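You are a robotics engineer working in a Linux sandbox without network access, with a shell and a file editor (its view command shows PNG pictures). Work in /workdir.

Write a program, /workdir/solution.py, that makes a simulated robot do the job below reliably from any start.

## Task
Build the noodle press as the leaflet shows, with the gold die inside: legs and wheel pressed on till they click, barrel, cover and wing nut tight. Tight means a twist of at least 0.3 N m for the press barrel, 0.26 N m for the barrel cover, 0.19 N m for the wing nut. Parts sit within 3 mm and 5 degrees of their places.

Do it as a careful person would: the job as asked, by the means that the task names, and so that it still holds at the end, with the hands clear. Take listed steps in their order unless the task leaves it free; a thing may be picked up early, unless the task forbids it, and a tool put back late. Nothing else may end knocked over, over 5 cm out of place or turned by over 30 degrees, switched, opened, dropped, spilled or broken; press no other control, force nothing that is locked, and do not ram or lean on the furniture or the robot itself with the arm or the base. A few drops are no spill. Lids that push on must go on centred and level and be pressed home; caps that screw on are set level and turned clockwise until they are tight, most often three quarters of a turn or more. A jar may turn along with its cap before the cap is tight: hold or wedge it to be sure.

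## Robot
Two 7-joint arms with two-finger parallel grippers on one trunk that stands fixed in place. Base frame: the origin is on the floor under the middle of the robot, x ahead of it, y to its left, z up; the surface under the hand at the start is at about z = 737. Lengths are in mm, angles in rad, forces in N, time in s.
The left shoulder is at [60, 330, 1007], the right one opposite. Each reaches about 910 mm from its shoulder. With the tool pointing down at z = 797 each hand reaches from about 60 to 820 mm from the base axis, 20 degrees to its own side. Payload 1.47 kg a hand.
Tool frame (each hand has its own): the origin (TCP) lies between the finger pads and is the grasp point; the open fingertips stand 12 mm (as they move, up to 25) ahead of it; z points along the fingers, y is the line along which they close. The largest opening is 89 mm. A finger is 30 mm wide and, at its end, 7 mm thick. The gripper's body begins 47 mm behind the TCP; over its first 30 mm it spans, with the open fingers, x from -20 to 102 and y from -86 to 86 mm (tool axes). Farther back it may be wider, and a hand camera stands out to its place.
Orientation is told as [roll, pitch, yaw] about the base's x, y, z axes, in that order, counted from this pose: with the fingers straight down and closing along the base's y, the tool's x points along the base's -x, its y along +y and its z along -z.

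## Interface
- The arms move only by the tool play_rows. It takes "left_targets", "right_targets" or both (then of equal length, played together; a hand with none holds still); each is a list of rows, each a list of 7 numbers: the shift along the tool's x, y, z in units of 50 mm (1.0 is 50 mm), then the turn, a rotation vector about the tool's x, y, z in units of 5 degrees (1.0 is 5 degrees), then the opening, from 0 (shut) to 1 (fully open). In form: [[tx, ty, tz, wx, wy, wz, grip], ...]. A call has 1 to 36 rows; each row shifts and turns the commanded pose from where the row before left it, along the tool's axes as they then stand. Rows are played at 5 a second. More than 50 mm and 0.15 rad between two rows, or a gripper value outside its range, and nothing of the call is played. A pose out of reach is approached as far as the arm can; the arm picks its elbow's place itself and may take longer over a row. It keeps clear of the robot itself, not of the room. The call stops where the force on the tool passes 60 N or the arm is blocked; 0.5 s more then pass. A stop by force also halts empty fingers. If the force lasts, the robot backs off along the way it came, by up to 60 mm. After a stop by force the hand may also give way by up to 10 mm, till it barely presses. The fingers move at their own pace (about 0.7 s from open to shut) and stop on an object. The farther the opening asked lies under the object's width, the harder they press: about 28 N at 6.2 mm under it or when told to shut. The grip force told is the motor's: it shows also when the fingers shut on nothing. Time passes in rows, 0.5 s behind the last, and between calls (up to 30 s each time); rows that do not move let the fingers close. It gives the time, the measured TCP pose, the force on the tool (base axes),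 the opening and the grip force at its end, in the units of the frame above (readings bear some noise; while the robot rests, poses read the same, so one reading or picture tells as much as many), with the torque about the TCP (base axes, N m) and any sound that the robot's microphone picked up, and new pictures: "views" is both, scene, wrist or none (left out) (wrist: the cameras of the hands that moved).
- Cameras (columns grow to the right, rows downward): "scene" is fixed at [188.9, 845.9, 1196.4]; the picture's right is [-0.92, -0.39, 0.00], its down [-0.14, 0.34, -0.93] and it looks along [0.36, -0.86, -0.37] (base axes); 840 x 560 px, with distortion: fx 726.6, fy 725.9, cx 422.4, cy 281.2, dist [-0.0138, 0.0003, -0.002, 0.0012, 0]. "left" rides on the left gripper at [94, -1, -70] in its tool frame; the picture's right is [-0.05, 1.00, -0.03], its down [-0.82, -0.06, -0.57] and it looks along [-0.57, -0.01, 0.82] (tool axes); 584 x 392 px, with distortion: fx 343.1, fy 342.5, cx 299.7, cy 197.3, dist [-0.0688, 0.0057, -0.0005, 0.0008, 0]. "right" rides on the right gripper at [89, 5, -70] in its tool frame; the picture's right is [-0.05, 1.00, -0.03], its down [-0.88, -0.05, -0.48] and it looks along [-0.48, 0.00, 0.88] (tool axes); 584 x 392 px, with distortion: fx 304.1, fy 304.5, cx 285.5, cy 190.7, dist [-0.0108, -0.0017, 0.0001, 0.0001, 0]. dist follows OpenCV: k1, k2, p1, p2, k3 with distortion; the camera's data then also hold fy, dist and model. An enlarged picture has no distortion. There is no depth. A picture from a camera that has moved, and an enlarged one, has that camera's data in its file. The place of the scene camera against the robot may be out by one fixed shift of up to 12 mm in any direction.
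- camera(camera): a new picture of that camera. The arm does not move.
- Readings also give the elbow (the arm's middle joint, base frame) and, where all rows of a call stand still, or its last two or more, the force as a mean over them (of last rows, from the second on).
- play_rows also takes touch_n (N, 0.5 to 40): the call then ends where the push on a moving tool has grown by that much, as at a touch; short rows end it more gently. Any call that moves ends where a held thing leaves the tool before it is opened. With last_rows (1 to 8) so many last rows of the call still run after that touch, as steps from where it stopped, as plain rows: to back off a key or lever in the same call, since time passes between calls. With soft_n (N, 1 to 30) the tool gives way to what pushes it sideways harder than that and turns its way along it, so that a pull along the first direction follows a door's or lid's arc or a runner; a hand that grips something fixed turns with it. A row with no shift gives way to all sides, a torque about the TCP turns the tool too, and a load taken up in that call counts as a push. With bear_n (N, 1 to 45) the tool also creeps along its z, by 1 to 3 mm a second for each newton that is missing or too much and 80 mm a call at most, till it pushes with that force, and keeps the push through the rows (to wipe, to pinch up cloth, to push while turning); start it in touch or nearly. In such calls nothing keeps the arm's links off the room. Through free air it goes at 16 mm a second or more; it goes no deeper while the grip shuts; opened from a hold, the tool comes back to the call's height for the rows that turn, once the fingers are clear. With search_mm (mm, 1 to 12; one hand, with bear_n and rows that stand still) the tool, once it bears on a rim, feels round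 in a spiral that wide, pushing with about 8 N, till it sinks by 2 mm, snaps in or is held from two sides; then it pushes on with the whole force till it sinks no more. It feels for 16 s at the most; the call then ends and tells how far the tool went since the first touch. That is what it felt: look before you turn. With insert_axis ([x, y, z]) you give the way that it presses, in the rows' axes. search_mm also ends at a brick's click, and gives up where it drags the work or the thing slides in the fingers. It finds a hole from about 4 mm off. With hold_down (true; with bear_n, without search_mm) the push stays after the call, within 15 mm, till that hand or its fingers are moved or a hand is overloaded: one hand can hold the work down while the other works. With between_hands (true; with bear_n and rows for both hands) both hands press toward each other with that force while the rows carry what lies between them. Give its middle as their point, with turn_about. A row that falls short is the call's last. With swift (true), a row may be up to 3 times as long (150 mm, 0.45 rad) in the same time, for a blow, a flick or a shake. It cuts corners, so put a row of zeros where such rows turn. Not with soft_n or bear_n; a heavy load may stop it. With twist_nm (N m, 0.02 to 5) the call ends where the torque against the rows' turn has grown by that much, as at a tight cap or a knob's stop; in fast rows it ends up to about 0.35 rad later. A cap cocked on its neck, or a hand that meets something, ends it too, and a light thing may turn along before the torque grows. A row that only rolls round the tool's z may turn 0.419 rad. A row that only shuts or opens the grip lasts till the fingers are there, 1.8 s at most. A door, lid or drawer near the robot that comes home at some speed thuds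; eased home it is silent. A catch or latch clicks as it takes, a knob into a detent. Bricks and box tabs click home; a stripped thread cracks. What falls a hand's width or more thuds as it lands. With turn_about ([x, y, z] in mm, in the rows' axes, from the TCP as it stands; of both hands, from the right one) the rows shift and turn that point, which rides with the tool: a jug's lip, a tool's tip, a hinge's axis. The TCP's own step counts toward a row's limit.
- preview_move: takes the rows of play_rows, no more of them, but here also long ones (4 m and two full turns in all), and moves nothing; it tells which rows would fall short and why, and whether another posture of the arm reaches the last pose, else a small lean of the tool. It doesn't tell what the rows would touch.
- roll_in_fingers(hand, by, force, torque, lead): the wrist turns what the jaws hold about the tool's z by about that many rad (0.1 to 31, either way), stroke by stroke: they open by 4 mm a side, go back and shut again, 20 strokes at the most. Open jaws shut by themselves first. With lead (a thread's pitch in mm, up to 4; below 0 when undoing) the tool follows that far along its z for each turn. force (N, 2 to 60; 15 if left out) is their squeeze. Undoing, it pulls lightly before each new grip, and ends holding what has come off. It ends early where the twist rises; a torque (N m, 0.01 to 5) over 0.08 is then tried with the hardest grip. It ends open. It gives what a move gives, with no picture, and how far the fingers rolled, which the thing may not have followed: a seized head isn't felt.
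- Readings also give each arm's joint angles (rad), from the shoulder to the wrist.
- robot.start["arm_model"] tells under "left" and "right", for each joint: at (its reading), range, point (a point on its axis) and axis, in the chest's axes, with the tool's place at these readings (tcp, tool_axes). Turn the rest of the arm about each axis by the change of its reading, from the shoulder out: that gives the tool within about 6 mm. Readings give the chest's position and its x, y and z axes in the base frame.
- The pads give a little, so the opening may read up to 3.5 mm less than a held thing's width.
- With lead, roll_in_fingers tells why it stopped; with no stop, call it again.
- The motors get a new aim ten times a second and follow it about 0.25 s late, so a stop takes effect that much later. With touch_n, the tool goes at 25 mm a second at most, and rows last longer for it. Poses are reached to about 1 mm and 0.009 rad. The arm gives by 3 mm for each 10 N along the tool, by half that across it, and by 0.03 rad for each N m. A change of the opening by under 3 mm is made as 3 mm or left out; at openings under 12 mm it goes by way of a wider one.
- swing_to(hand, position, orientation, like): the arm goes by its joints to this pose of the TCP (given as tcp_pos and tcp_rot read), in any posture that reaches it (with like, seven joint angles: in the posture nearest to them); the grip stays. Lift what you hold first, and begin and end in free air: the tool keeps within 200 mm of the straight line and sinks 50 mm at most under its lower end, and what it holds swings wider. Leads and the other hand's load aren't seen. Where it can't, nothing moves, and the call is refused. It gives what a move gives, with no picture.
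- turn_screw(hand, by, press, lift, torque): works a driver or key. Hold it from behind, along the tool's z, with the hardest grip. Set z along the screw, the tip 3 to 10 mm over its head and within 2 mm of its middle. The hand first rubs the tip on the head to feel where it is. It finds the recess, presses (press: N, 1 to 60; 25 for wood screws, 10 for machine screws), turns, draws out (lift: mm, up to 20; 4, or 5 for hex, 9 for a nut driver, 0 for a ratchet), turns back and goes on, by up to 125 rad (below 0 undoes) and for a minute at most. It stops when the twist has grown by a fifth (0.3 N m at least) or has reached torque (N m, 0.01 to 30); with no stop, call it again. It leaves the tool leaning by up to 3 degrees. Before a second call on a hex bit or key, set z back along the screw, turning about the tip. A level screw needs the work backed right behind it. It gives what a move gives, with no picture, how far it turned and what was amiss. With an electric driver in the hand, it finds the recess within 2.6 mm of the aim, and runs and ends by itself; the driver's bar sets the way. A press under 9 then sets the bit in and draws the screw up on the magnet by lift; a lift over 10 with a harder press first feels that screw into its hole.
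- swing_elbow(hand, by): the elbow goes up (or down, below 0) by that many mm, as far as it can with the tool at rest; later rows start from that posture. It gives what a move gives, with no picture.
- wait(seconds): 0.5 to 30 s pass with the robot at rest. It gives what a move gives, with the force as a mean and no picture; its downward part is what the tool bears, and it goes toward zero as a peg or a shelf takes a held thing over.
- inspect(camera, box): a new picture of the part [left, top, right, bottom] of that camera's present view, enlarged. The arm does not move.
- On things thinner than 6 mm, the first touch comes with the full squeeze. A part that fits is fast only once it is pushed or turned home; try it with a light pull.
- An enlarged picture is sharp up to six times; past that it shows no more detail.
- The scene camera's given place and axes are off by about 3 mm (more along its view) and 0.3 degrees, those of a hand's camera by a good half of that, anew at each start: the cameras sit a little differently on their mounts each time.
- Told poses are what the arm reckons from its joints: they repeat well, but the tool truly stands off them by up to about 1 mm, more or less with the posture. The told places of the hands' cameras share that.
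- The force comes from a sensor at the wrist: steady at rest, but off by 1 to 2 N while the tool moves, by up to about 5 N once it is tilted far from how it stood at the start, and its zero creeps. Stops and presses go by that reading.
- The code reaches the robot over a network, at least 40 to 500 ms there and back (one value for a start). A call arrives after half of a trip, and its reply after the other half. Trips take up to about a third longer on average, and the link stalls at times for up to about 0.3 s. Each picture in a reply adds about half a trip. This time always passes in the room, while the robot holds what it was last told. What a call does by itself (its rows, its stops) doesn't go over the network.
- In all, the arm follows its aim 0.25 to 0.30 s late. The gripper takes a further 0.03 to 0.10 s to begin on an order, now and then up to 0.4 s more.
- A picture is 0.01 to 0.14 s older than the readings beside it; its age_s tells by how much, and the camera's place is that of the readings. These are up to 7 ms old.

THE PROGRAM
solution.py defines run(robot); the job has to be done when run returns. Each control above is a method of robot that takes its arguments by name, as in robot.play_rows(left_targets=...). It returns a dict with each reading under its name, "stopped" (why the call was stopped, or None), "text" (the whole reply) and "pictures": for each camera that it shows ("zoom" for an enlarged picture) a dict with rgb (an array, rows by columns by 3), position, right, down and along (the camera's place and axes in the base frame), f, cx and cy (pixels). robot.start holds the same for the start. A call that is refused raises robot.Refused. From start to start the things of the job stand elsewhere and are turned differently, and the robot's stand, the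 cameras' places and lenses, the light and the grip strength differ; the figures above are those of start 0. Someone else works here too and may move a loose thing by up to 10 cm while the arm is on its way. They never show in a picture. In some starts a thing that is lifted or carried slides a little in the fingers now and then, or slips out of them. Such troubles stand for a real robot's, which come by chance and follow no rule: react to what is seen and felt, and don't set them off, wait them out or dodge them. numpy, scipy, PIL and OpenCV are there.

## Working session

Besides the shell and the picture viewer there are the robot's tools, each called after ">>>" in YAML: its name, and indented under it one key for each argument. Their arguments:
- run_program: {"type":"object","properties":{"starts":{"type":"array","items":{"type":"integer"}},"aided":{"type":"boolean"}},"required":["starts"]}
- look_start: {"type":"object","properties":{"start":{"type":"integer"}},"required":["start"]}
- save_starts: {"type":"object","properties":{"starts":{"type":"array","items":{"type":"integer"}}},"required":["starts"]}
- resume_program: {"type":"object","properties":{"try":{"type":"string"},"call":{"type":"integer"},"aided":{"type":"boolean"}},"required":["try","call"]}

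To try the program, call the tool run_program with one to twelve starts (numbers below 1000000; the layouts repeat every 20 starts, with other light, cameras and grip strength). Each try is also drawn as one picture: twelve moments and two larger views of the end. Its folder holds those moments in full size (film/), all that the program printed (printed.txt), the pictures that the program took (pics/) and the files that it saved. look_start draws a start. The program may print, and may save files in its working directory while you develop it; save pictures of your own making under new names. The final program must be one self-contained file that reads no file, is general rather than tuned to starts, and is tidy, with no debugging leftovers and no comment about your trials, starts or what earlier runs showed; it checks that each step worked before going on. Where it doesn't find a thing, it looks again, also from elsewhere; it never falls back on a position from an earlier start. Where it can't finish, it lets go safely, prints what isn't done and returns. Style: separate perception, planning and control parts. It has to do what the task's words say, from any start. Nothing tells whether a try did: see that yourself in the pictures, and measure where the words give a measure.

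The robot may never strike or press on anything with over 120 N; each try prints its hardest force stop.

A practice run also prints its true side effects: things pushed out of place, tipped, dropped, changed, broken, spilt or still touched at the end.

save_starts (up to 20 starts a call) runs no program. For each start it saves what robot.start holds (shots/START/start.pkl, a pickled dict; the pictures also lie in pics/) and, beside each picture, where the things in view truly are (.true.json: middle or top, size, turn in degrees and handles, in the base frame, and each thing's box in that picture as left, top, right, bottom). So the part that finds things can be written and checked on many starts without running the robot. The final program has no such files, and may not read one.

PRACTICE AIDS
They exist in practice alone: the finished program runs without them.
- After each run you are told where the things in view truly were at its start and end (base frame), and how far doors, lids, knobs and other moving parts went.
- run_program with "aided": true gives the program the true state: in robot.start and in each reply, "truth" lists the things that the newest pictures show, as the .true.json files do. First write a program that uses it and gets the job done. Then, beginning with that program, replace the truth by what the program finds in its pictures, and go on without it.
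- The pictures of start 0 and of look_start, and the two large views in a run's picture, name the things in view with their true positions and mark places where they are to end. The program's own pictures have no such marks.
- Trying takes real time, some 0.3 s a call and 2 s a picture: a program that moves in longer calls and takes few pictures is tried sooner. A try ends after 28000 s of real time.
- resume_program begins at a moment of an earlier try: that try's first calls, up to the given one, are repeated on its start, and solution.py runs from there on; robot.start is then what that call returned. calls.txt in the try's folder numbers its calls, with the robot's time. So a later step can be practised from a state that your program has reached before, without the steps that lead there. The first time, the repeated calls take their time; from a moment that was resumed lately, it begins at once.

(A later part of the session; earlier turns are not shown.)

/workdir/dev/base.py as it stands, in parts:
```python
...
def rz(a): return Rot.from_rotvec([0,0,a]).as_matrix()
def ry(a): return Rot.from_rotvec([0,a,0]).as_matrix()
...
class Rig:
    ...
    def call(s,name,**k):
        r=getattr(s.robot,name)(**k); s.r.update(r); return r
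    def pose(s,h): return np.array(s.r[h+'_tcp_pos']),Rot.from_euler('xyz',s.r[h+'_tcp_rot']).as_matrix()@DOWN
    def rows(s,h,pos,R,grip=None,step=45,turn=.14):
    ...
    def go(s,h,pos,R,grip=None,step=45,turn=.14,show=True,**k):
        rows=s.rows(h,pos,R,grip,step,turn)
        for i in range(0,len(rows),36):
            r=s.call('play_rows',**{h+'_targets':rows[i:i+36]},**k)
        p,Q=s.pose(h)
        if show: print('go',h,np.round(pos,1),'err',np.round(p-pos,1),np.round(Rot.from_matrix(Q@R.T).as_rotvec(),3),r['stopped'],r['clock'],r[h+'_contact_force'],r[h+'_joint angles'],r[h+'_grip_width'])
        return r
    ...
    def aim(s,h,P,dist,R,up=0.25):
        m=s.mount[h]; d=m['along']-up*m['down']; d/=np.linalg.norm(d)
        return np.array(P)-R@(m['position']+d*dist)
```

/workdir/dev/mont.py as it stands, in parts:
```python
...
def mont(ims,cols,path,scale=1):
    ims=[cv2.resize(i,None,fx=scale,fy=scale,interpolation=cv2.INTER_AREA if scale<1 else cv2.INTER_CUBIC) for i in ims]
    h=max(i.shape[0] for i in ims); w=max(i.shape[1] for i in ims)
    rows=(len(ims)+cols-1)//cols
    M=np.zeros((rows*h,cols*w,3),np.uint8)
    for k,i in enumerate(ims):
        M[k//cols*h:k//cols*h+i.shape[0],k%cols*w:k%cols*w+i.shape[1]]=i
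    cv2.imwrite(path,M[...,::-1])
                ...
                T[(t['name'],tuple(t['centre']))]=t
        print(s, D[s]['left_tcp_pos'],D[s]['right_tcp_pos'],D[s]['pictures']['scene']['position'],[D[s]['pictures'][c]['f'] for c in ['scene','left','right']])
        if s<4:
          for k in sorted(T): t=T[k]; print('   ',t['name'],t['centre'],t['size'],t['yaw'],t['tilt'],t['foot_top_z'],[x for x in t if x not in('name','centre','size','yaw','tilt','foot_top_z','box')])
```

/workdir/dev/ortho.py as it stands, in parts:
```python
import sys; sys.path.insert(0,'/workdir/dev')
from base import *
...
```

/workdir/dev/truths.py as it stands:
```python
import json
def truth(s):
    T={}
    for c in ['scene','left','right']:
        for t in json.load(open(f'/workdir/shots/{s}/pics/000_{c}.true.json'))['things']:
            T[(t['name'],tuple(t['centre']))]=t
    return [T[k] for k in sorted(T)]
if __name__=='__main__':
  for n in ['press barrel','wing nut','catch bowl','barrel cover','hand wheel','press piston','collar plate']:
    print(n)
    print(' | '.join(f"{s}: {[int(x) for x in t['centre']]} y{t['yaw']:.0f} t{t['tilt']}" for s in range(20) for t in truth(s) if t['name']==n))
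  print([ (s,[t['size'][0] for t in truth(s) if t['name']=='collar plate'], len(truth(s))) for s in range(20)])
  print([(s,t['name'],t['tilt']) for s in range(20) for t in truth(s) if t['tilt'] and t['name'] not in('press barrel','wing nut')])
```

View /workdir/pics/m.png

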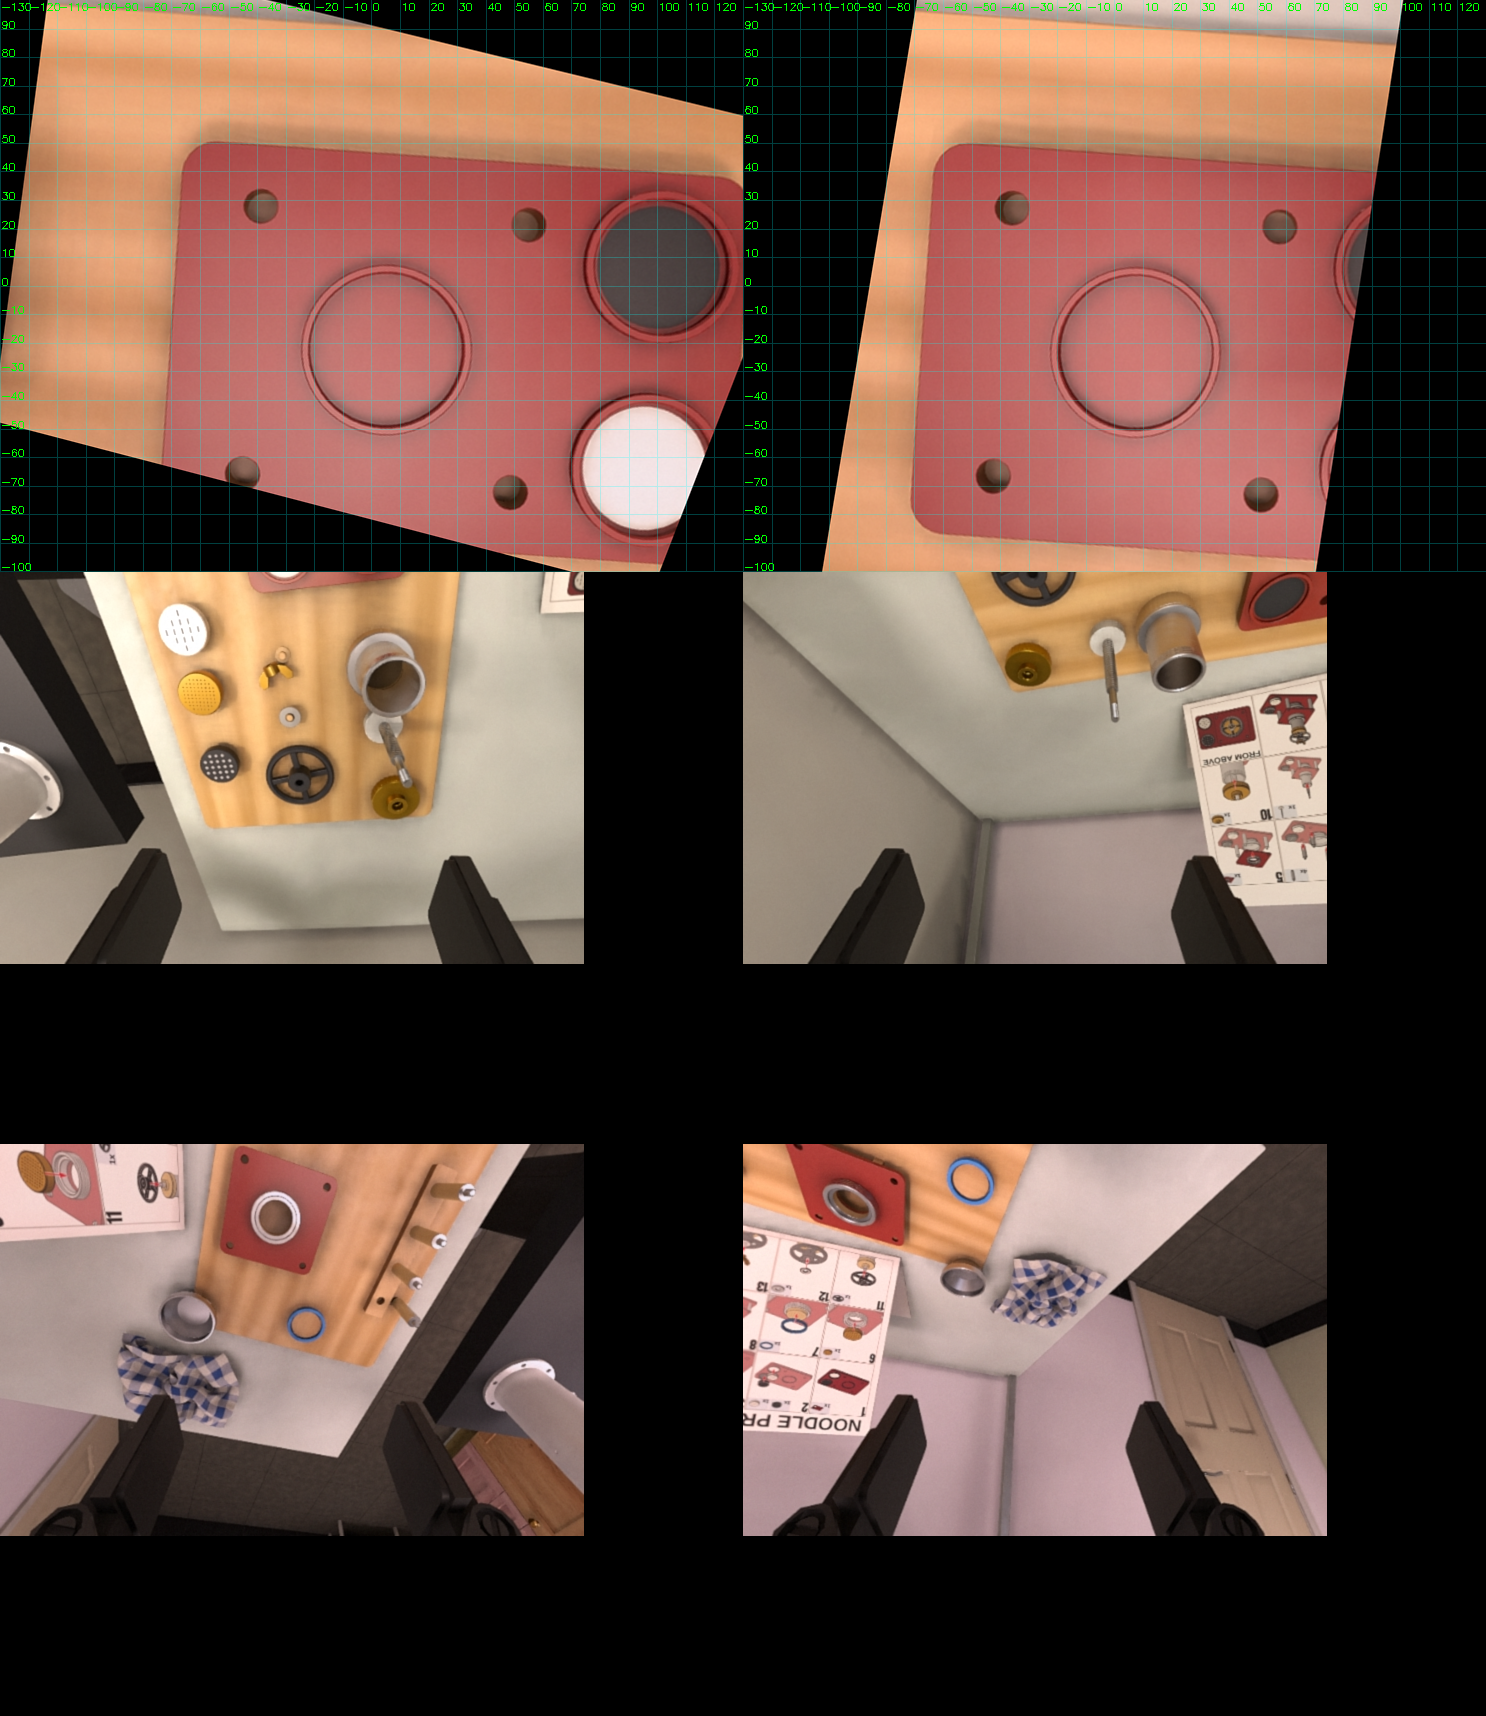

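```bash
cd /workdir; mkdir -p src; cat > src/00_head.py <<'E'
"""Builds the noodle press with two arms.

The file has five parts: geometry (shapes of the kit), perception (fitting those shapes to edges in
the hand cameras' pictures), planning (reach, clearance and grasps), control (guarded arm moves) and
the job (the leaflet's steps, each one checked). Lengths are in mm, angles in rad, forces in N.
"""
import itertools
from dataclasses import dataclass, field, replace
from functools import cached_property

import cv2
import numpy as np
from scipy import ndimage
from scipy.spatial import cKDTree
from scipy.spatial.transform import Rotation

# ======================================================================================
# Geometry
# ======================================================================================

X, Y, Z = np.eye(3)
DEG = np.pi / 180
DOWN = np.diag([-1.0, 1.0, -1.0])
HANDS = ("left", "right")
OTHER = {"left": "right", "right": "left"}
SIDE = {"left": 1, "right": -1}
norm = np.linalg.norm


def unit(v):
    return v / (norm(v, axis=-1, keepdims=True) + 1e-12)


def wrap(angle, period=2 * np.pi):
    return (angle + period / 2) % period - period / 2


def heading(v):
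    return np.arctan2(v[1], v[0])


def level(angle):
    """The level unit vector with this heading."""
    return np.array([np.cos(angle), np.sin(angle), 0.0])


def angle_between(a, b):
    return np.arctan2(norm(np.cross(a, b)), a @ b)


def turn(vector):
    return cv2.Rodrigues(np.asarray(vector, float))[0]


def turn_vector(matrix):
    return Rotation.from_matrix(matrix).as_rotvec()


def turn_onto(a, b):
    """The smallest turn that takes direction a to direction b."""
    return turn(unit(np.cross(a, b)) * angle_between(a, b))


@dataclass(frozen=True, eq=False)
class Pose:
    p: np.ndarray = field(default_factory=lambda: np.zeros(3))
    R: np.ndarray = field(default_factory=lambda: np.eye(3))

    def __call__(self, points):
        return np.asarray(points) @ self.R.T + self.p

    def __matmul__(self, other):
        return Pose(self(other.p), self.R @ other.R)

    @property
    def axis(self):
        return self.R[:, 2]

    def inverse(self):
        return Pose(-self.p @ self.R, self.R.T)

    def local(self, points):
        return (np.asarray(points) - self.p) @ self.R

    def shifted(self, by):
        return Pose(self.p + by, self.R)

    def turned(self, matrix, about):
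        return Pose(about + matrix @ (self.p - about), matrix @ self.R)


class Lathe:
    """A solid of revolution about z, given by its closed (radius, height) profile."""

    def __init__(self, profile, at=(0, 0), faint=()):
        self.profile = np.array(profile, float)
        self.at = np.array([*at, 0.0])
        self.rims = [tuple(c) for i, c in enumerate(self.profile) if c[0] > 0 and i not in faint]
        self.r, self.h = self.profile.T
        self.dr, self.dh = (np.roll(self.profile, -1, 0) - self.profile).T

    def creases(self, step):
        for r, h in self.rims:
            a = np.linspace(0, 2 * np.pi, max(16, int(2 * np.pi * r / step)), endpoint=False) + r + h
            yield self.at + np.c_[r * np.cos(a), r * np.sin(a), h + 0 * a], np.c_[-np.sin(a), np.cos(a), 0 * a]

    def outlines(self, eye, step):
        eye = eye - self.at
        for r, h, dr, dh in zip(self.r, self.h, self.dr, self.dh):
            if abs(dh) < 4 or r <= 0:
                continue
            c = (r + dr * (eye[2] - h) / dh) / (np.hypot(*eye[:2]) + 1e-9)
            count = max(2, int(abs(dh) / step))
            for side in (-1, 1) if abs(c) < 0.95 else ():
                out = level(heading(eye) + side * np.arccos(c))
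                run = dr * out + dh * Z
                yield (self.at + r * out + h * Z + np.outer((np.arange(count) + 0.5) / count, run),
                       np.tile(unit(run), (count, 1)))

    def blocks(self, points, rays):
        """Which of the rays from these points run into the solid."""
        o = points - self.at
        dh = np.where(np.abs(self.dh) < 1e-3, 1e-3, self.dh)
        slope = self.dr / dh
        rise = o[:, 2:] - self.h
        r0, r1 = self.r + slope * rise, slope * rays[:, 2:]
        a = (rays[:, :2] ** 2).sum(1)[:, None] - r1 ** 2
        b = (o * rays)[:, :2].sum(1)[:, None] - r0 * r1
        square = b * b - a * ((o[:, :2] ** 2).sum(1)[:, None] - r0 ** 2)
        hit = np.zeros(len(o), bool)
        for sign in (-1, 1):
            t = (sign * np.sqrt(np.abs(square)) - b) / (a + 1e-12)
            along = (rise + t * rays[:, 2:]) / dh
            hit |= ((square > 0) & (t > 0.2) & (along >= 0) & (along <= 1)).any(1)
        return hit


class Slab:
    """A convex anticlockwise outline with round holes, drawn out from low to high along a frame's z."""

    def __init__(self, outline, low, high, holes=(), frame=Pose()):
        self.outline, self.low, self.high = np.array(outline, float), low, high
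        self.holes, self.frame = holes, frame
        self.sides = np.roll(self.outline, -1, 0) - self.outline

    def creases(self, step):
        for h in (self.low, self.high):
            for corner, side in zip(self.outline, self.sides):
                count = max(1, int(norm(side) / step))
                flat = corner + np.outer((np.arange(count) + 0.5) / count, side)
                yield (self.frame(np.c_[flat, np.full(count, h)]),
                       np.tile(self.frame.R[:, :2] @ unit(side), (count, 1)))
            for x, y, r in self.holes:
                for points, tangents in Lathe([(r, h)], (x, y)).creases(step / 3):
                    yield self.frame(points), tangents @ self.frame.R.T

    def outlines(self, eye, step):
        return ()

    def blocks(self, points, rays):
        o, d = self.frame.local(points), rays @ self.frame.R
        inward = unit(self.sides[:, ::-1] * [-1, 1])
        hit = np.zeros(len(o), bool)
        for h in np.linspace(self.low, self.high, 4):
            t = (h - o[:, 2]) / (d[:, 2] + 1e-12)
            q = o[:, :2] + t[:, None] * d[:, :2]
            inside = (t > 0.2) & (q @ inward.T > (self.outline * inward).sum(1)).all(1)
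            for x, y, r in self.holes:
                inside &= norm(q - (x, y), axis=1) > r
            hit |= inside
        return hit


def rounded_box(x0, x1, y0, y1, radius):
    centres = [(x1 - radius, y1 - radius), (x0 + radius, y1 - radius),
               (x0 + radius, y0 + radius), (x1 - radius, y0 + radius)]
    return [np.array(c) + radius * level((k + i / 4) * np.pi / 2)[:2] for k, c in enumerate(centres) for i in range(5)]


class Shape:
    """A part's solids in kit units; z is its axis, and it stands on z = 0."""

    def __init__(self, name, solids, step):
        self.name, self.solids, self.step = name, solids, step
        self.creases = [c for solid in solids for c in solid.creases(step)]
        corners = np.vstack([points for points, _ in self.creases])
        self.radius = norm(corners[:, :2], axis=1).max()
        self.height = corners[:, 2].max()
        self.middle = (corners.min(0) + corners.max(0)) / 2
        self.extent = norm(corners - self.middle, axis=1).max()


@dataclass(frozen=True, eq=False)
class Thing:
    """A shape at a pose; scale is the kit's mm per unit, and score tells how well pictures bear it out."""
    shape: Shape
    pose: Pose
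    scale: float
    score: float = 0.0

    def point(self, local):
        return self.pose(np.asarray(local, float) * self.scale)

    def at(self, pose):
        return replace(self, pose=pose)

    @property
    def middle(self):
        return self.point(self.shape.middle)

    @property
    def extent(self):
        return self.shape.extent * self.scale

    @property
    def tilt(self):
        return angle_between(self.pose.axis, Z)

    def hides(self, points, eye):
        """Which points this thing hides from the eye."""
        rays = unit(eye - points)
        near = norm(np.cross(self.middle - points, rays), axis=1) < self.extent + 1
        hidden = np.zeros(len(points), bool)
        if near.any():
            o, d = self.pose.local(points[near]) / self.scale, rays[near] @ self.pose.R
            hidden[near] = np.any([solid.blocks(o, d) for solid in self.shape.solids], 0)
        return hidden

    def edges(self, eye, others=()):
        """Points and tangents of the edges that show from the eye, in kit units."""
        local_eye = self.pose.local(eye) / self.scale
        lines = self.shape.creases + [o for s in self.shape.solids for o in s.outlines(local_eye, self.shape.step)]
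        points, tangents = (np.vstack(column) for column in zip(*lines))
        for thing in (self, *others):
            shown = ~thing.hides(self.point(points), eye)
            points, tangents = points[shown], tangents[shown]
        return points, tangents


E
cat > src/20_fit.py <<'E'
# ======================================================================================
# Perception
# ======================================================================================

class View:
    """An undistorted picture with its camera's pose, and the edges found in it."""
    BINS = 12

    def __init__(self, picture, camera, fingers=()):
        self.rgb, self.camera, self.fingers = picture["rgb"], camera, list(fingers)
        self.f, self.centre = picture["f"], np.array([picture["cx"], picture["cy"]]) - 0.5
        self.size = np.array(self.rgb.shape[1::-1])

    def project(self, points):
        local = self.camera.local(points)
        return self.f * local[..., :2] / np.maximum(local[..., 2:], 1.0) + self.centre

    def ray(self, pixels):
        flat = (np.asarray(pixels, float) - self.centre) / self.f
        return unit(flat @ self.camera.R[:, :2].T + self.camera.axis)

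    def on_level(self, pixels, z):
        rays = self.ray(pixels)
        return self.camera.p + rays * (z - self.camera.p[2]) / np.minimum(rays[..., 2:], -1e-3)

    def pixels_per_mm(self, point):
        return self.f / max(self.camera.local(point)[2], 1.0)

    def shows(self, pixels, margin=3):
        return ((pixels >= margin) & (pixels < self.size - margin - 1)).all(-1)

    @cached_property
    def edgels(self):
        """Sub-pixel places, normals and strengths (0 to 1) of the picture's colour edges."""
        image = np.log(cv2.GaussianBlur(self.rgb.astype(np.float32), (0, 0), 0.8) + 40)
        gx, gy = (cv2.Scharr(image, cv2.CV_32F, *d) / 32 for d in ((1, 0), (0, 1)))
        xx, yy, xy = (gx * gx).sum(2), (gy * gy).sum(2), (gx * gy).sum(2)
        size = np.sqrt((xx + yy + np.hypot(xx - yy, 2 * xy)) / 2)
        floor = max(0.012, 2.6 * np.median(size))
        rows, columns = np.nonzero(size > floor)
        angle = np.arctan2(2 * xy[rows, columns], (xx - yy)[rows, columns]) / 2
        places, normals, here = np.c_[columns, rows], np.c_[np.cos(angle), np.sin(angle)], size[rows, columns]
        before, after = (ndimage.map_coordinates(size, (places + s * normals).T[::-1], order=1) for s in (-1, 1))
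        peak = (here > before) & (here >= after)
        places = places + normals * ((after - before) / (2 * (2 * here - before - after) + 1e-9))[:, None]
        return places[peak], normals[peak], np.minimum(1.0, here[peak] / (2 * floor))

    @cached_property
    def distances(self):
        """For each edge direction, every pixel's distance to such an edge, in quarter pixels."""
        places, normals, strengths = self.edgels
        columns, rows = np.clip(np.rint(places).astype(int), 0, self.size - 1).T
        angles = heading(normals.T)
        maps = []
        for k in range(self.BINS):
            chosen = (np.abs(wrap(angles - k * np.pi / self.BINS, np.pi)) < 0.26) & (strengths > 0.6)
            free = np.ones(self.size[::-1], np.uint8)
            free[rows[chosen], columns[chosen]] = 0
            maps.append(np.minimum(4 * cv2.distanceTransform(free, cv2.DIST_L2, 3), 255).astype(np.uint8))
        return np.array(maps)

    @cached_property
    def tree(self):
        return cKDTree(self.keys(*self.edgels[:2]))

    @staticmethod
    def keys(places, normals):
        nx, ny = normals.T
        return np.c_[places, 4 * (nx * nx - ny * ny), 8 * nx * ny]

    def trace(self, thing, points, tangents):
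        """Pixels and picture normals of a thing's edge points."""
        pixels = self.project(thing.point(points))
        along = unit(self.project(thing.point(points + 0.1 * tangents)) - pixels)
        return pixels, along[:, ::-1] * [1, -1]

    def support(self, pixels, normals, tolerance):
        """How near (0 to 1) each pixel is to an edge of its direction; 0 outside the picture."""
        bins = np.rint(np.arctan2(normals[..., 1], normals[..., 0]) * self.BINS / np.pi).astype(int) % self.BINS
        cells = np.clip(np.rint(pixels).astype(int), 0, self.size - 1)
        table = np.exp(-0.5 * (np.arange(256) / 4 / tolerance) ** 2).astype(np.float32)
        return table[self.distances[bins, cells[..., 1], cells[..., 0]]] * self.shows(pixels, 0)

    def best_shift(self, pixels, normals, reach):
        """The shift, within reach pixels, that lays these edge points best on the picture's edges."""
        thin = max(1, len(pixels) // 160)
        pixels, normals = pixels[::thin], normals[::thin]
        step = max(1.0, reach / 14)
        shifts = square_grid(reach, step)
        while True:
            merit = self.support(pixels + shifts[:, None], normals, max(1.0, 0.7 * step)).mean(1)
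            best = shifts[np.argsort(-merit)[:10]]
            if step <= 1:
                return best[0]
            step = max(1.0, step / 2.5)
            shifts = (best[:, None] + square_grid(2 * step, step)).reshape(-1, 2)

    def match(self, pixels, normals):
        """Each point's offset along its normal to the nearest like edge, and the trust in that match."""
        places, found, strengths = self.edgels
        if len(places) == 0:
            return np.zeros(len(pixels)), np.zeros(len(pixels))
        nearest = self.tree.query(self.keys(pixels, normals))[1]
        gap = places[nearest] - pixels
        offset = (gap * normals).sum(1)
        aside = (gap ** 2).sum(1) - offset ** 2
        alike = np.abs((found[nearest] * normals).sum(1))
        return offset, strengths[nearest] * (alike > 0.9) * (aside < 6 + 0.3 * offset ** 2)


def square_grid(reach, step):
    line = np.arange(-round(reach / step), round(reach / step) + 1) * step
    return np.stack(np.meshgrid(line, line), -1).reshape(-1, 2)


def freedom(shift, tilt, spin=0.0, size=0.0, axes=np.eye(3), axis=Z):
    """How far a fit may move a thing: columns of spreads of (shift, turn, scale)."""
    spread = np.zeros((7, 8))
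    spread[:3, :3] = axes * shift
    spread[3:6, 3:6] = (np.eye(3) - np.outer(axis, axis)) @ (axes * tilt)
    spread[3:6, 6] = spin * axis
    spread[6, 7] = size
    return spread


def moved(thing, change):
    """The thing shifted, turned about its middle and rescaled by a (shift, turn, scale) vector."""
    R, scale = turn(change[3:6]) @ thing.pose.R, thing.scale * (1 + change[6])
    return replace(thing, pose=Pose(thing.middle + change[:3] - scale * R @ thing.shape.middle, R), scale=scale)


def pixel_gradients(view, world, normals):
    """How far each point's pixel moves along its normal for each mm that the point moves."""
    local = view.camera.local(world)
    depth = local[:, 2:]
    slope = np.c_[normals, -(normals * local[:, :2] / depth).sum(1)] * view.f / depth
    return slope @ view.camera.R.T


def fit(guess, views, spread, reach=6.0, others=(), slack=0.4, coarse=1.0):
    """Lays a thing's edges on those of the views, each of which may be off by about slack mm."""
    thing, state = guess, np.zeros(spread.shape[1] + 2 * len(views))
    own = [slice(spread.shape[1] + 2 * i, spread.shape[1] + 2 * i + 2) for i in range(len(views))]
    zooms = [view.pixels_per_mm(guess.middle) for view in views]
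    marks = []
    for round_, tolerance in enumerate(np.geomspace(coarse, 0.2, 12)):
        if round_ % 5 == 0:
            edges = [thing.edges(v.camera.p, [*others, *v.fingers]) for v in views]
        normal, pull, marks = np.eye(len(state)), -state, []
        for view, (points, tangents), mine, zoom in zip(views, edges, own, zooms):
            pixels, normals = view.trace(thing, points, tangents)
            if round_ == 0 and reach and len(pixels):
                state[mine] = view.best_shift(pixels, normals, reach * zoom) / (slack * zoom)
                pull[mine] = -state[mine]
            pixels = pixels + state[mine] * slack * zoom
            shown = view.shows(pixels)
            if shown.sum() < 8:
                continue
            world, pixels, normals = thing.point(points[shown]), pixels[shown], normals[shown]
            offset, trust = view.match(pixels, normals)
            width = max(0.6, tolerance * zoom)
            weight = trust * np.exp(-0.5 * (offset / width) ** 2) / width ** 2
            slope = pixel_gradients(view, world, normals)
            arm = world - thing.middle
            rows = np.zeros((len(world), len(state)))
            rows[:, :spread.shape[1]] = np.c_[slope, np.cross(arm, slope), (slope * arm).sum(1)] @ spread
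            rows[:, mine] = normals * slack * zoom
            normal += rows.T @ (rows * weight[:, None])
            pull += rows.T @ (weight * offset)
            marks.append(trust * np.exp(-0.5 * (offset / max(0.8, 0.3 * zoom)) ** 2))
        state = state + np.linalg.solve(normal, pull)
        thing = moved(guess, spread @ state[:spread.shape[1]])
    return replace(thing, score=float(np.concatenate(marks).mean()) if marks else 0.0)


E
cat > src/10_kit.py <<'E'
CORNERS = [(40, 40), (40, -40), (-40, 40), (-40, -40)]
POCKETS = [(80, 30), (80, -30)]
BASE = Shape("base", [Slab(rounded_box(-64, 109, -58.5, 58.5, 10), -11, 0, [(*c, 5.1) for c in CORNERS])], 3)


E
cat > dev/lib.py <<'E'
import glob,pickle,sys,time,json,os
sys.path.insert(0,'/workdir/dev')
from mont import mont
from truths import truth
for _f in sorted(glob.glob('/workdir/src/*.py')): exec(compile(open(_f).read(),_f,'exec'))
np.set_printoptions(precision=2,suppress=True,linewidth=170)
def campose(p):
    u,_,v=np.linalg.svd(np.c_[p['right'],p['down'],p['along']]); return Pose(np.array(p['position'],float),u@v)
def draw(view,things,others=(),k=1,crop=None,shift=False):
    im=cv2.resize(view.rgb,None,fx=k,fy=k,interpolation=cv2.INTER_CUBIC)
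    for t in things:
        P,T=t.edges(view.camera.p,[*[o for o in others if o is not t],*view.fingers])
        if not len(P): continue
        u,n=view.trace(t,P,T)
        if shift: u=u+view.best_shift(u,n,6)
        o,w=view.match(u,n); z=view.pixels_per_mm(t.middle)
        for a,b,c in zip(u,o,w):
            if abs(a).max()<5000: cv2.circle(im,tuple(np.rint((a+.5)*k-.5).astype(int).tolist()),1 if k>1 else 0,(0,255,0) if c>0 and abs(b)<max(1,.3*z) else (255,0,255),-1)
    if crop:
        c=view.project(things[0].middle)*k; r=things[0].extent*view.pixels_per_mm(things[0].middle)*k*1.15
        M=np.array([[1,0,r-c[0]],[0,1,r-c[1]]])*crop/2/r; im=cv2.warpAffine(im,M,(crop,crop),flags=cv2.INTER_AREA)
    return im
E
cat > dev/a.py <<'E'
from lib import *
L=pickle.load(open('runs/007_start2/log.pkl','rb'))
from scipy.optimize import least_squares
g=Thing(BASE,Pose(np.array([522.5,-50,772]),turn(Z*-94*DEG)),1.175)
cal={}
for hand in HANDS:
  obs=[]
  for tag,h,p,(t,R) in L:
    if tag!='base' or h!=hand: continue
    v=View(p,campose(p)); t0=time.time()
    f=fit(g,[v],freedom(5,.02,.02),slack=.01)
    print(h,f.pose.p,turn_vector(f.pose.R@g.pose.R.T)/DEG,round(f.score,2),round(time.time()-t0,2))
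    P=np.array([(*c,0) for c in CORNERS],float); obs.append((v,v.project(f.point(P))))
  def res(x,full=True):
    b=moved(g,x[:7]); r=[]
    for v,u in obs:
        c=v.camera@Pose(x[7:10],turn(x[10:13])); l=c.local(b.point(P)); r.append(((v.f*(1+x[13])*l[:,:2]/l[:,2:]+v.centre)-u)/v.pixels_per_mm(b.middle))
    return np.r_[np.ravel(r),x[7:10]*.1,x[10:13]*50,x[13]*1000] if full else np.array(r)
  s=least_squares(res,np.zeros(14)); b=moved(g,s.x[:7])
  print(hand,b.pose.p,s.x[3:6]/DEG,'scale %.4f'%b.scale,'mount',s.x[7:10],s.x[10:13]/DEG,s.x[13]); print(res(s.x,False).mean(1).T, res(s.x,False).std())
  cal[hand]=s.x[7:13]
pickle.dump(cal,open('dev/cal7.pkl','wb'))
mont([draw(v,[f],k=2)],1,'pics/m.png')
E
python3 dev/a.py
```

```text
left [520.87 -52.52 771.57] [0.47 0.56 0.14] 0.89 0.07
left [520.54 -52.2  771.49] [ 0.11  0.03 -0.01] 0.9 0.05
left [522.48 -51.4  771.76] [-0.29 -0.37 -0.03] 0.87 0.06
left [522.97 -52.2  771.35] [-0.05 -0.03  0.01] 0.89 0.05
left [521.27 -49.47 769.61] [ 0.02 -0.03 -0.06] 0.67 0.06
left [519.6  -50.33 770.97] [ 0.32  0.05 -0.04] 0.86 0.06
left [519.63 -49.92 771.37] [ 0.39 -0.03  0.02] 0.85 0.06
left [522.69 -50.35 772.01] [ 0.25 -0.4   0.  ] 0.85 0.05
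left [521.91 -51.8  770.85] [-0.04  0.07  0.04] 0.82 0.06
left [521.15 -50.93 772.8 ] [ 0.16 -0.15  0.06] scale 1.1679 mount [ 0.57 -0.27  0.52] [-0.23  0.15 -0.01] 5.2950525325799055e-06
[[ 0.09 -0.23 -0.02  0.29  0.14 -0.    0.   -0.15 -0.14]
 [-0.07 -0.11 -0.01  0.19 -0.24 -0.06  0.08  0.06  0.16]] 0.1736649214884371
right [522.88 -49.55 772.61] [0.44 0.36 0.08] 0.78 0.05
right [523.08 -49.72 771.82] [ 0.44 -0.13  0.06] 0.81 0.05
right [522.6  -52.94 772.28] [ 0.27 -0.29  0.02] 0.85 0.05
right [522.35 -52.86 771.99] [ 0.26 -0.09 -0.02] 0.92 0.05
right [519.14 -52.75 772.84] [ 0.2  -0.47 -0.13] 0.67 0.05
right [518.74 -49.44 772.56] [ 0.1  -0.11 -0.02] 0.9 0.05
right [518.85 -49.37 772.38] [ 0.08 -0.07  0.02] 0.92 0.05
right [519.57 -53.36 770.8 ] [-0.42  0.28  0.09] 0.74 0.05
right [523.05 -51.97 772.64] [ 0.04  0.2  -0.02] 0.66 0.06
right [520.7  -50.98 771.88] [0.13 0.02 0.05] scale 1.1771 mount [-2.28 -1.84 -1.12] [-0.05  0.08 -0.01] -1.578981067890584e-06
[[ 0.    0.09 -0.31 -0.    0.09 -0.12 -0.02  0.3  -0.03]
 [-0.   -0.2   0.11  0.17 -0.04  0.1   0.14 -0.28  0.01]] 0.18072030779671086
```

```bash
cd /workdir; cat > dev/ex1.py <<'E'
D=np.pi/180
def tip(w): return 12+np.sqrt(55**2-(35.465-(88.8-w)/2)**2)-42.04
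class Ex(Rig):
    def __init__(s,robot):
        super().__init__(robot); s.cmd={h:Rig.pose(s,h) for h in('left','right')}
        s.grip={h:(0 if robot.start[h+'_grip_force']>10 else robot.start[h+'_grip_width']/88.8) for h in s.cmd}
    def yaw(s,h):
        q=s.r[h+'_joint angles']; p,R=s.cmd[h]; sg=1 if h=='left' else -1
        y=np.arctan2(-R[0,1],R[1,1]); guess=np.arctan2(p[1]-sg*330,p[0]-60)+sg*(q[6]+np.pi)
        return y+2*np.pi*np.round((guess-y)/2/np.pi), np.arctan2(R[2,0],-R[2,2])
    def mv(s,h,pos,yaw=None,lean=None,w=None,step=45,turn=.14,hold=0,say='',about=None,**k):
        p0,R0=s.cmd[h]; y0,l0=s.yaw(h); y1=y0 if yaw is None else yaw*D; l1=l0 if lean is None else lean*D
        if lean is None: l1=round(l0/D/5)*5*D
        if w is not None: s.grip[h]=w/88.8
        pos=p0 if pos is None else np.array(pos,float)
        n=int(max(1,np.ceil(np.linalg.norm(pos-p0)/step),np.ceil(np.hypot(y1-y0,l1-l0)/turn)))
        rows=[]; p,R=p0,R0
        for i in range(1,n+1):
            t=i/n; q=p0+(pos-p0)*t; Q=rz(y0+(y1-y0)*t)@ry(l0+(l1-l0)*t)@DOWN
            if about is not None: q=about+rz((y1-y0)*t)@(q-about)
            rows.append([*(R.T@(q-p)/50).tolist(),*(Rot.from_matrix(R.T@Q).as_rotvec()/5/D).tolist(),min(1,s.grip[h])]); p,R=q,Q
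        rows+=[[0,0,0,0,0,0,min(1,s.grip[h])]]*hold
        for i in range(0,len(rows),36):
            r=s.call('play_rows',**{h+'_targets':rows[i:i+36]},**k)
            if r['stopped']: break
        m,M=s.pose(h); s.cmd[h]=(p,R)
        if r['stopped'] or 'bear_n' in k or 'soft_n' in k: s.cmd[h]=(m,M)
        if say or r['stopped'] or np.linalg.norm(m-p)>2: s.say(h,say,r,'err',np.round(m-p,1))
        return r
    def say(s,h,tag,r,*a):
        ex={k:v for k,v in r.items() if not k.startswith(('left_','right_','chest')) and k not in('text','truth','pictures','clock') and v is not None and 'joints allow' not in k}
        print(r['clock'],tag,r[h+'_tcp_pos'],r[h+'_tcp_rot'],*a,'F',r[h+'_contact_force'],'T',r[h+'_wrist_torque'],'w',r[h+'_grip_width'],r[h+'_grip_force'],ex)
    def still(s,h,n,say='',**k):
        r=s.call('play_rows',**{h+'_targets':[[0,0,0,0,0,0,min(1,s.grip[h])]]*n},**k)
        if 'bear_n' in k or r['stopped']:
            m,M=s.pose(h); s.cmd[h]=(m-np.array(r[h+'_contact_force'])*[.15,.15,.3],M)
        if say: s.say(h,say,r)
        return r
    def up(s,h,z=1030,**k): return s.mv(h,[*s.cmd[h][0][:2],z],**k)
    def watch(s,h,P,lean=-35,d=340):
        sg=1 if h=='left' else -1; R=rz(sg*290*D)@ry(lean*D)@DOWN
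        s.mv(h,s.aim(h,P,d,R,0.0),sg*290,lean,88.8)
    def pick(s,h,c,ztip,w,yaw,sq=0,op=12,ztop=950):
        s.mv(h,[c[0],c[1],max(ztop,s.cmd[h][0][2])],yaw,0,min(88.8,w+op)); s.mv(h,[c[0],c[1],ztip+tip(w)+30],hold=1)
        s.mv(h,[c[0],c[1],ztip+tip(w)],step=5,touch_n=6,say='down'); s.mv(h,None,w=sq,hold=2,say='shut')
        s.up(h,ztip+tip(w)+20,step=6); s.up(h,ztop,say='lift')
    def tr(s,n):
        print('   truth',[(t['centre'],t['yaw'],t['tilt'],{k:v for k,v in t.items() if k not in('name','centre','size','yaw','tilt','foot_top_z','box')}) for t in s.r.get('truth',[]) if t['name']==n])
    def shots(s,h,n,P,rad):
        for c in (h,'left' if h=='right' else 'right'):
            try: s.zoom(c,P,rad,n)
            except s.robot.Refused as e: print(e)
        s.tr(n); pickle.dump(s.log,open('log.pkl','wb'))
S=1.177; B=np.array([520.9,-51,772.]); RB=rz(-93.95*D)
def bp(x,y,z=0): return B+RB@np.array([x,y,z])*S
def put(g,h,n,P,above,w,yaw,H,rad,bear=0,search=0,op=10,gap=18,ztop=980):
    z=P[2]+above+tip(w)
    g.mv(h,[P[0],P[1],max(g.cmd[h][0][2],z+gap)],yaw); g.mv(h,[P[0],P[1],z+gap],hold=5,say=n+' hover')
    g.shots(h,n,P+[0,0,gap+H/2-5],rad)
    g.mv(h,[P[0],P[1],z-6],step=1.5,touch_n=3,say='touch (aim %.1f)'%z); g.still(h,3,'rest')
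    if search: g.still(h,10,'search',bear_n=bear,search_mm=search)
    elif bear: g.still(h,15,'bear',bear_n=bear)
    if bear: g.mv(h,g.pose(h)[0],hold=2,say='ease')
    if op:
        g.mv(h,None,w=w+op,say='open'); g.up(h,max(ztop,z+80),hold=3); g.shots(h,n,P+[0,0,H/2],rad)
E
cat dev/base.py dev/ex1.py - > solution.py <<'E'
def run(robot):
    g=Ex(robot); T={}
    for t in robot.start['truth']: T.setdefault(t['name'],[]).append(t['centre'])
    for h,sg in(('left',1),('right',-1)):
        r=g.call('swing_to',hand=h,position=[450,sg*260,1050],orientation=[0,0,sg*1.0],like=[-1.2,.35,1.2,1.9,-.3,1.4,-2.1]); print(r['clock'],r[h+'_joint angles'],r[h+'_elbow']); g.cmd[h]=(np.array([450.,sg*260,1050]),rz(sg)@DOWN)
    g.watch('left',bp(0,0,30))
    for n,y in(('black noodle die',30),('white noodle die',-30)):
        g.pick('right',T[n][0],771,45,-94); put(g,'right',n,bp(80,y),4.5,45,-184,12,35)
    print(g.r['right_joint angles'],g.r['left_joint angles'])
    g.watch('right',bp(0,0,40))
    n='catch bowl'; g.pick('left',T[n][0],784,74,60); put(g,'left',n,bp(0,0),25,74,20,35,50)
    n='press leg'
    for c,xy,yaw in zip(sorted(T[n],key=lambda c:c[1]),[(40,40),(40,-40),(-40,40),(-40,-40)],(131,41,41,131)):
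        g.pick('left',c,c[2]+5,16,86); put(g,'left',n,bp(*xy,-8),44.5,16,yaw,79,55,bear=30)
    n='collar plate'; g.pick('left',T[n][0],780,54,87); put(g,'left',n,bp(0,0,51),10,54,86,20,80,bear=10,search=3,gap=25)
    print(g.r['right_joint angles'],g.r['left_joint angles'])
E
```

```text
(no output)
```

>>> run_program:
  starts: [2]
  aided: true

```text
start 2: the program ran to its end; ended at 279 s after 142 calls; force stops 0; side effects: none; picture: runs/008_start2/film.png
truly, at the start (base frame, mm): catch bowl middle [658.0, 296.0, 776.0], turned -119.0 degrees; collar plate middle [568.0, 144.0, 780.0], turned -3.0 degrees; gold noodle die middle [369.0, -250.0, 772.0], turned 169.0 degrees; sealing ring middle [495.0, 279.0, 770.0], turned -94.0 degrees; press piston middle [553.0, -317.0, 822.0], turned 71.0 degrees; washer middle [455.0, -292.0, 768.0], turned -82.0 degrees; white noodle die middle [374.0, -188.0, 772.0], turned -94.0 degrees; black noodle die middle [363.0, -335.0, 772.0], turned -94.0 degrees; press leg middle [376.0, 216.0, 798.0], turned -41.0 degrees; press leg middle [399.0, 168.0, 801.0], turned 93.0 degrees; press leg middle [395.0, 120.0, 801.0], turned -137.0 degrees; press leg middle [392.0, 71.0, 801.0], turned 74.0 degrees; press barrel middle [551.0, -252.0, 802.0], turned -10.0 degrees; barrel cover middle [562.0, -417.0, 771.0], turned -142.0 degrees; hand wheel middle [451.0, -370.0, 769.0], turned 94.0 degrees; wing nut middle [447.0, -245.0, 766.0], turned 15.0 degrees
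truly, at the end (base frame, mm): catch bowl middle [521.0, -52.0, 790.0], turned -161.0 degrees; collar plate middle [552.0, 84.0, 778.0], turned -2.0 degrees; gold noodle die middle [369.0, -250.0, 772.0], turned 169.0 degrees; sealing ring middle [495.0, 279.0, 770.0], turned -94.0 degrees; press piston middle [553.0, -317.0, 822.0], turned 71.0 degrees; washer middle [455.0, -292.0, 768.0], turned -82.0 degrees; white noodle die middle [478.0, -143.0, 778.0], turned 176.0 degrees; black noodle die middle [550.0, -148.0, 778.0], turned 176.0 degrees; press leg middle [477.0, -1.0, 802.0], turned 8.0 degrees; press leg middle [669.0, -78.0, 757.0], turned 143.0 degrees; press leg middle [489.0, -88.0, 803.0], turned -169.0 degrees; press leg middle [565.0, -102.0, 801.0], turned 119.0 degrees; press barrel middle [552.0, -252.0, 802.0], turned -10.0 degrees; barrel cover middle [562.0, -418.0, 771.0], turned -142.0 degrees; hand wheel middle [451.0, -370.0, 769.0], turned 94.0 degrees; wing nut middle [445.0, -246.0, 766.0], turned 14.0 degrees
 T [0.02, 0.0, -0.01] w 26.5 0.0 {}
   truth [([477.0, -1.0, 802.0], 8.0, 0, {}), ([669.0, -78.0, 757.0], 143.0, 90, {}), ([490.0, -88.0, 802.0], -169.0, 35, {}), ([565.0, -102.0, 801.0], 119.0, 0, {})]
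231.6  [564.2, 145.2, 974.2] [0.005, -0.007, 1.52] err [-3.8  1.2 -5.8] F [0.3, -0.5, 0.6] T [0.07, 0.04, 0.01] w 66.4 0.1 {}
233.6  [564.4, 146.4, 826.0] [0.003, -0.009, 1.522] err [-3.6  2.4 -5.9] F [0.0, -0.1, 0.6] T [0.01, 0.0, 0.01] w 66.4 0.0 {}
235.6 down [564.6, 146.6, 796.4] [0.003, -0.009, 1.522] err [-3.4  2.6 -5.5] F [0.0, -0.2, 0.8] T [0.02, 0.0, 0.0] w 66.4 0.1 {}
237.3 shut [565.0, 146.5, 798.1] [0.0, -0.003, 1.524] err [-3.   2.5 -3.8] F [0.8, -0.2, 2.7] T [0.03, -0.29, 0.05] w 56.9 27.6 {}
238.9  [564.4, 146.4, 816.9] [0.002, -0.005, 1.522] err [-3.6  2.4 -5. ] F [0.0, -0.1, -2.4] T [0.01, 0.01, -0.01] w 56.9 28.4 {}
240.4 lift [564.4, 145.7, 944.4] [0.002, -0.005, 1.524] err [-3.6  1.7 -5.6] F [0.0, 0.1, -2.2] T [-0.02, 0.01, 0.0] w 56.9 27.9 {}
241.9  [533.9, 15.9, 943.6] [-0.002, -0.014, 1.512] err [13.  66.9 -6.4] F [0.0, 0.2, 0.6] T [-0.04, 0.0, -0.01] w 0.0 22.6 {'stopped': 'stopped in row 4 (left hand): the held thing left the tool; the commanded pose is now the measured one', 'heard': 'thud', 'stopped in row 4 (left hand)': 'the held thing left the tool; the commanded pose is now the measured one'}
244.1 collar plate hover [520.6, -51.2, 888.5] [-0.003, 0.0, 1.513] err [-0.3 -0.2 -0.4] F [-0.2, 0.1, 0.2] T [-0.02, -0.03, 0.01] w 0.0 22.5 {}
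   truth [([552.0, 84.0, 778.0], -2.0, 9, {})]
250.0 touch (aim 863.9) [521.3, -51.1, 857.5] [-0.003, 0.0, 1.513] err [ 0.4 -0.1 -0.4] F [-0.1, 0.0, 0.5] T [0.0, -0.02, -0.01] w 0.0 22.4 {}
251.5 rest [521.3, -51.1, 857.8] [-0.003, 0.0, 1.513] F [-0.1, -0.1, 0.6] T [0.01, -0.03, -0.01] w 0.0 22.9 {}
272.1 search [520.2, -51.9, 802.6] [-0.007, 0.001, 1.515] F [1.5, -0.1, 7.8] T [0.09, -0.05, 0.01] w 0.0 21.6 {'the left tool went since the first touch': [-0.7, -0.8, 0.0]}
273.6 ease [519.7, -51.8, 802.6] [0.0, 0.002, 1.513] err [-0.5  0.1  0. ] F [1.8, -0.6, 4.9] T [0.08, -0.1, -0.04] w 0.0 22.2 {}
275.9 open [519.3, -51.9, 803.0] [0.0, 0.002, 1.515] err [-0.9  0.   0.4] F [-0.1, 1.0, 2.6] T [-0.02, 0.02, -0.01] w 64.4 0.1 {}
278.1  [518.1, -51.9, 977.2] [0.007, 0.0, 1.513] err [-2.1  0.  -2.8] F [-0.2, -0.1, 0.6] T [0.0, -0.04, -0.01] w 63.5 0.0 {}
   truth [([552.0, 84.0, 778.0], -2.0, 9, {})]
[-1.187, -0.66, 0.977, 2.499, 1.203, 1.351, 1.107] [-1.775, -0.628, 2.178, 1.407, 0.518, 1.379, -1.234]
```

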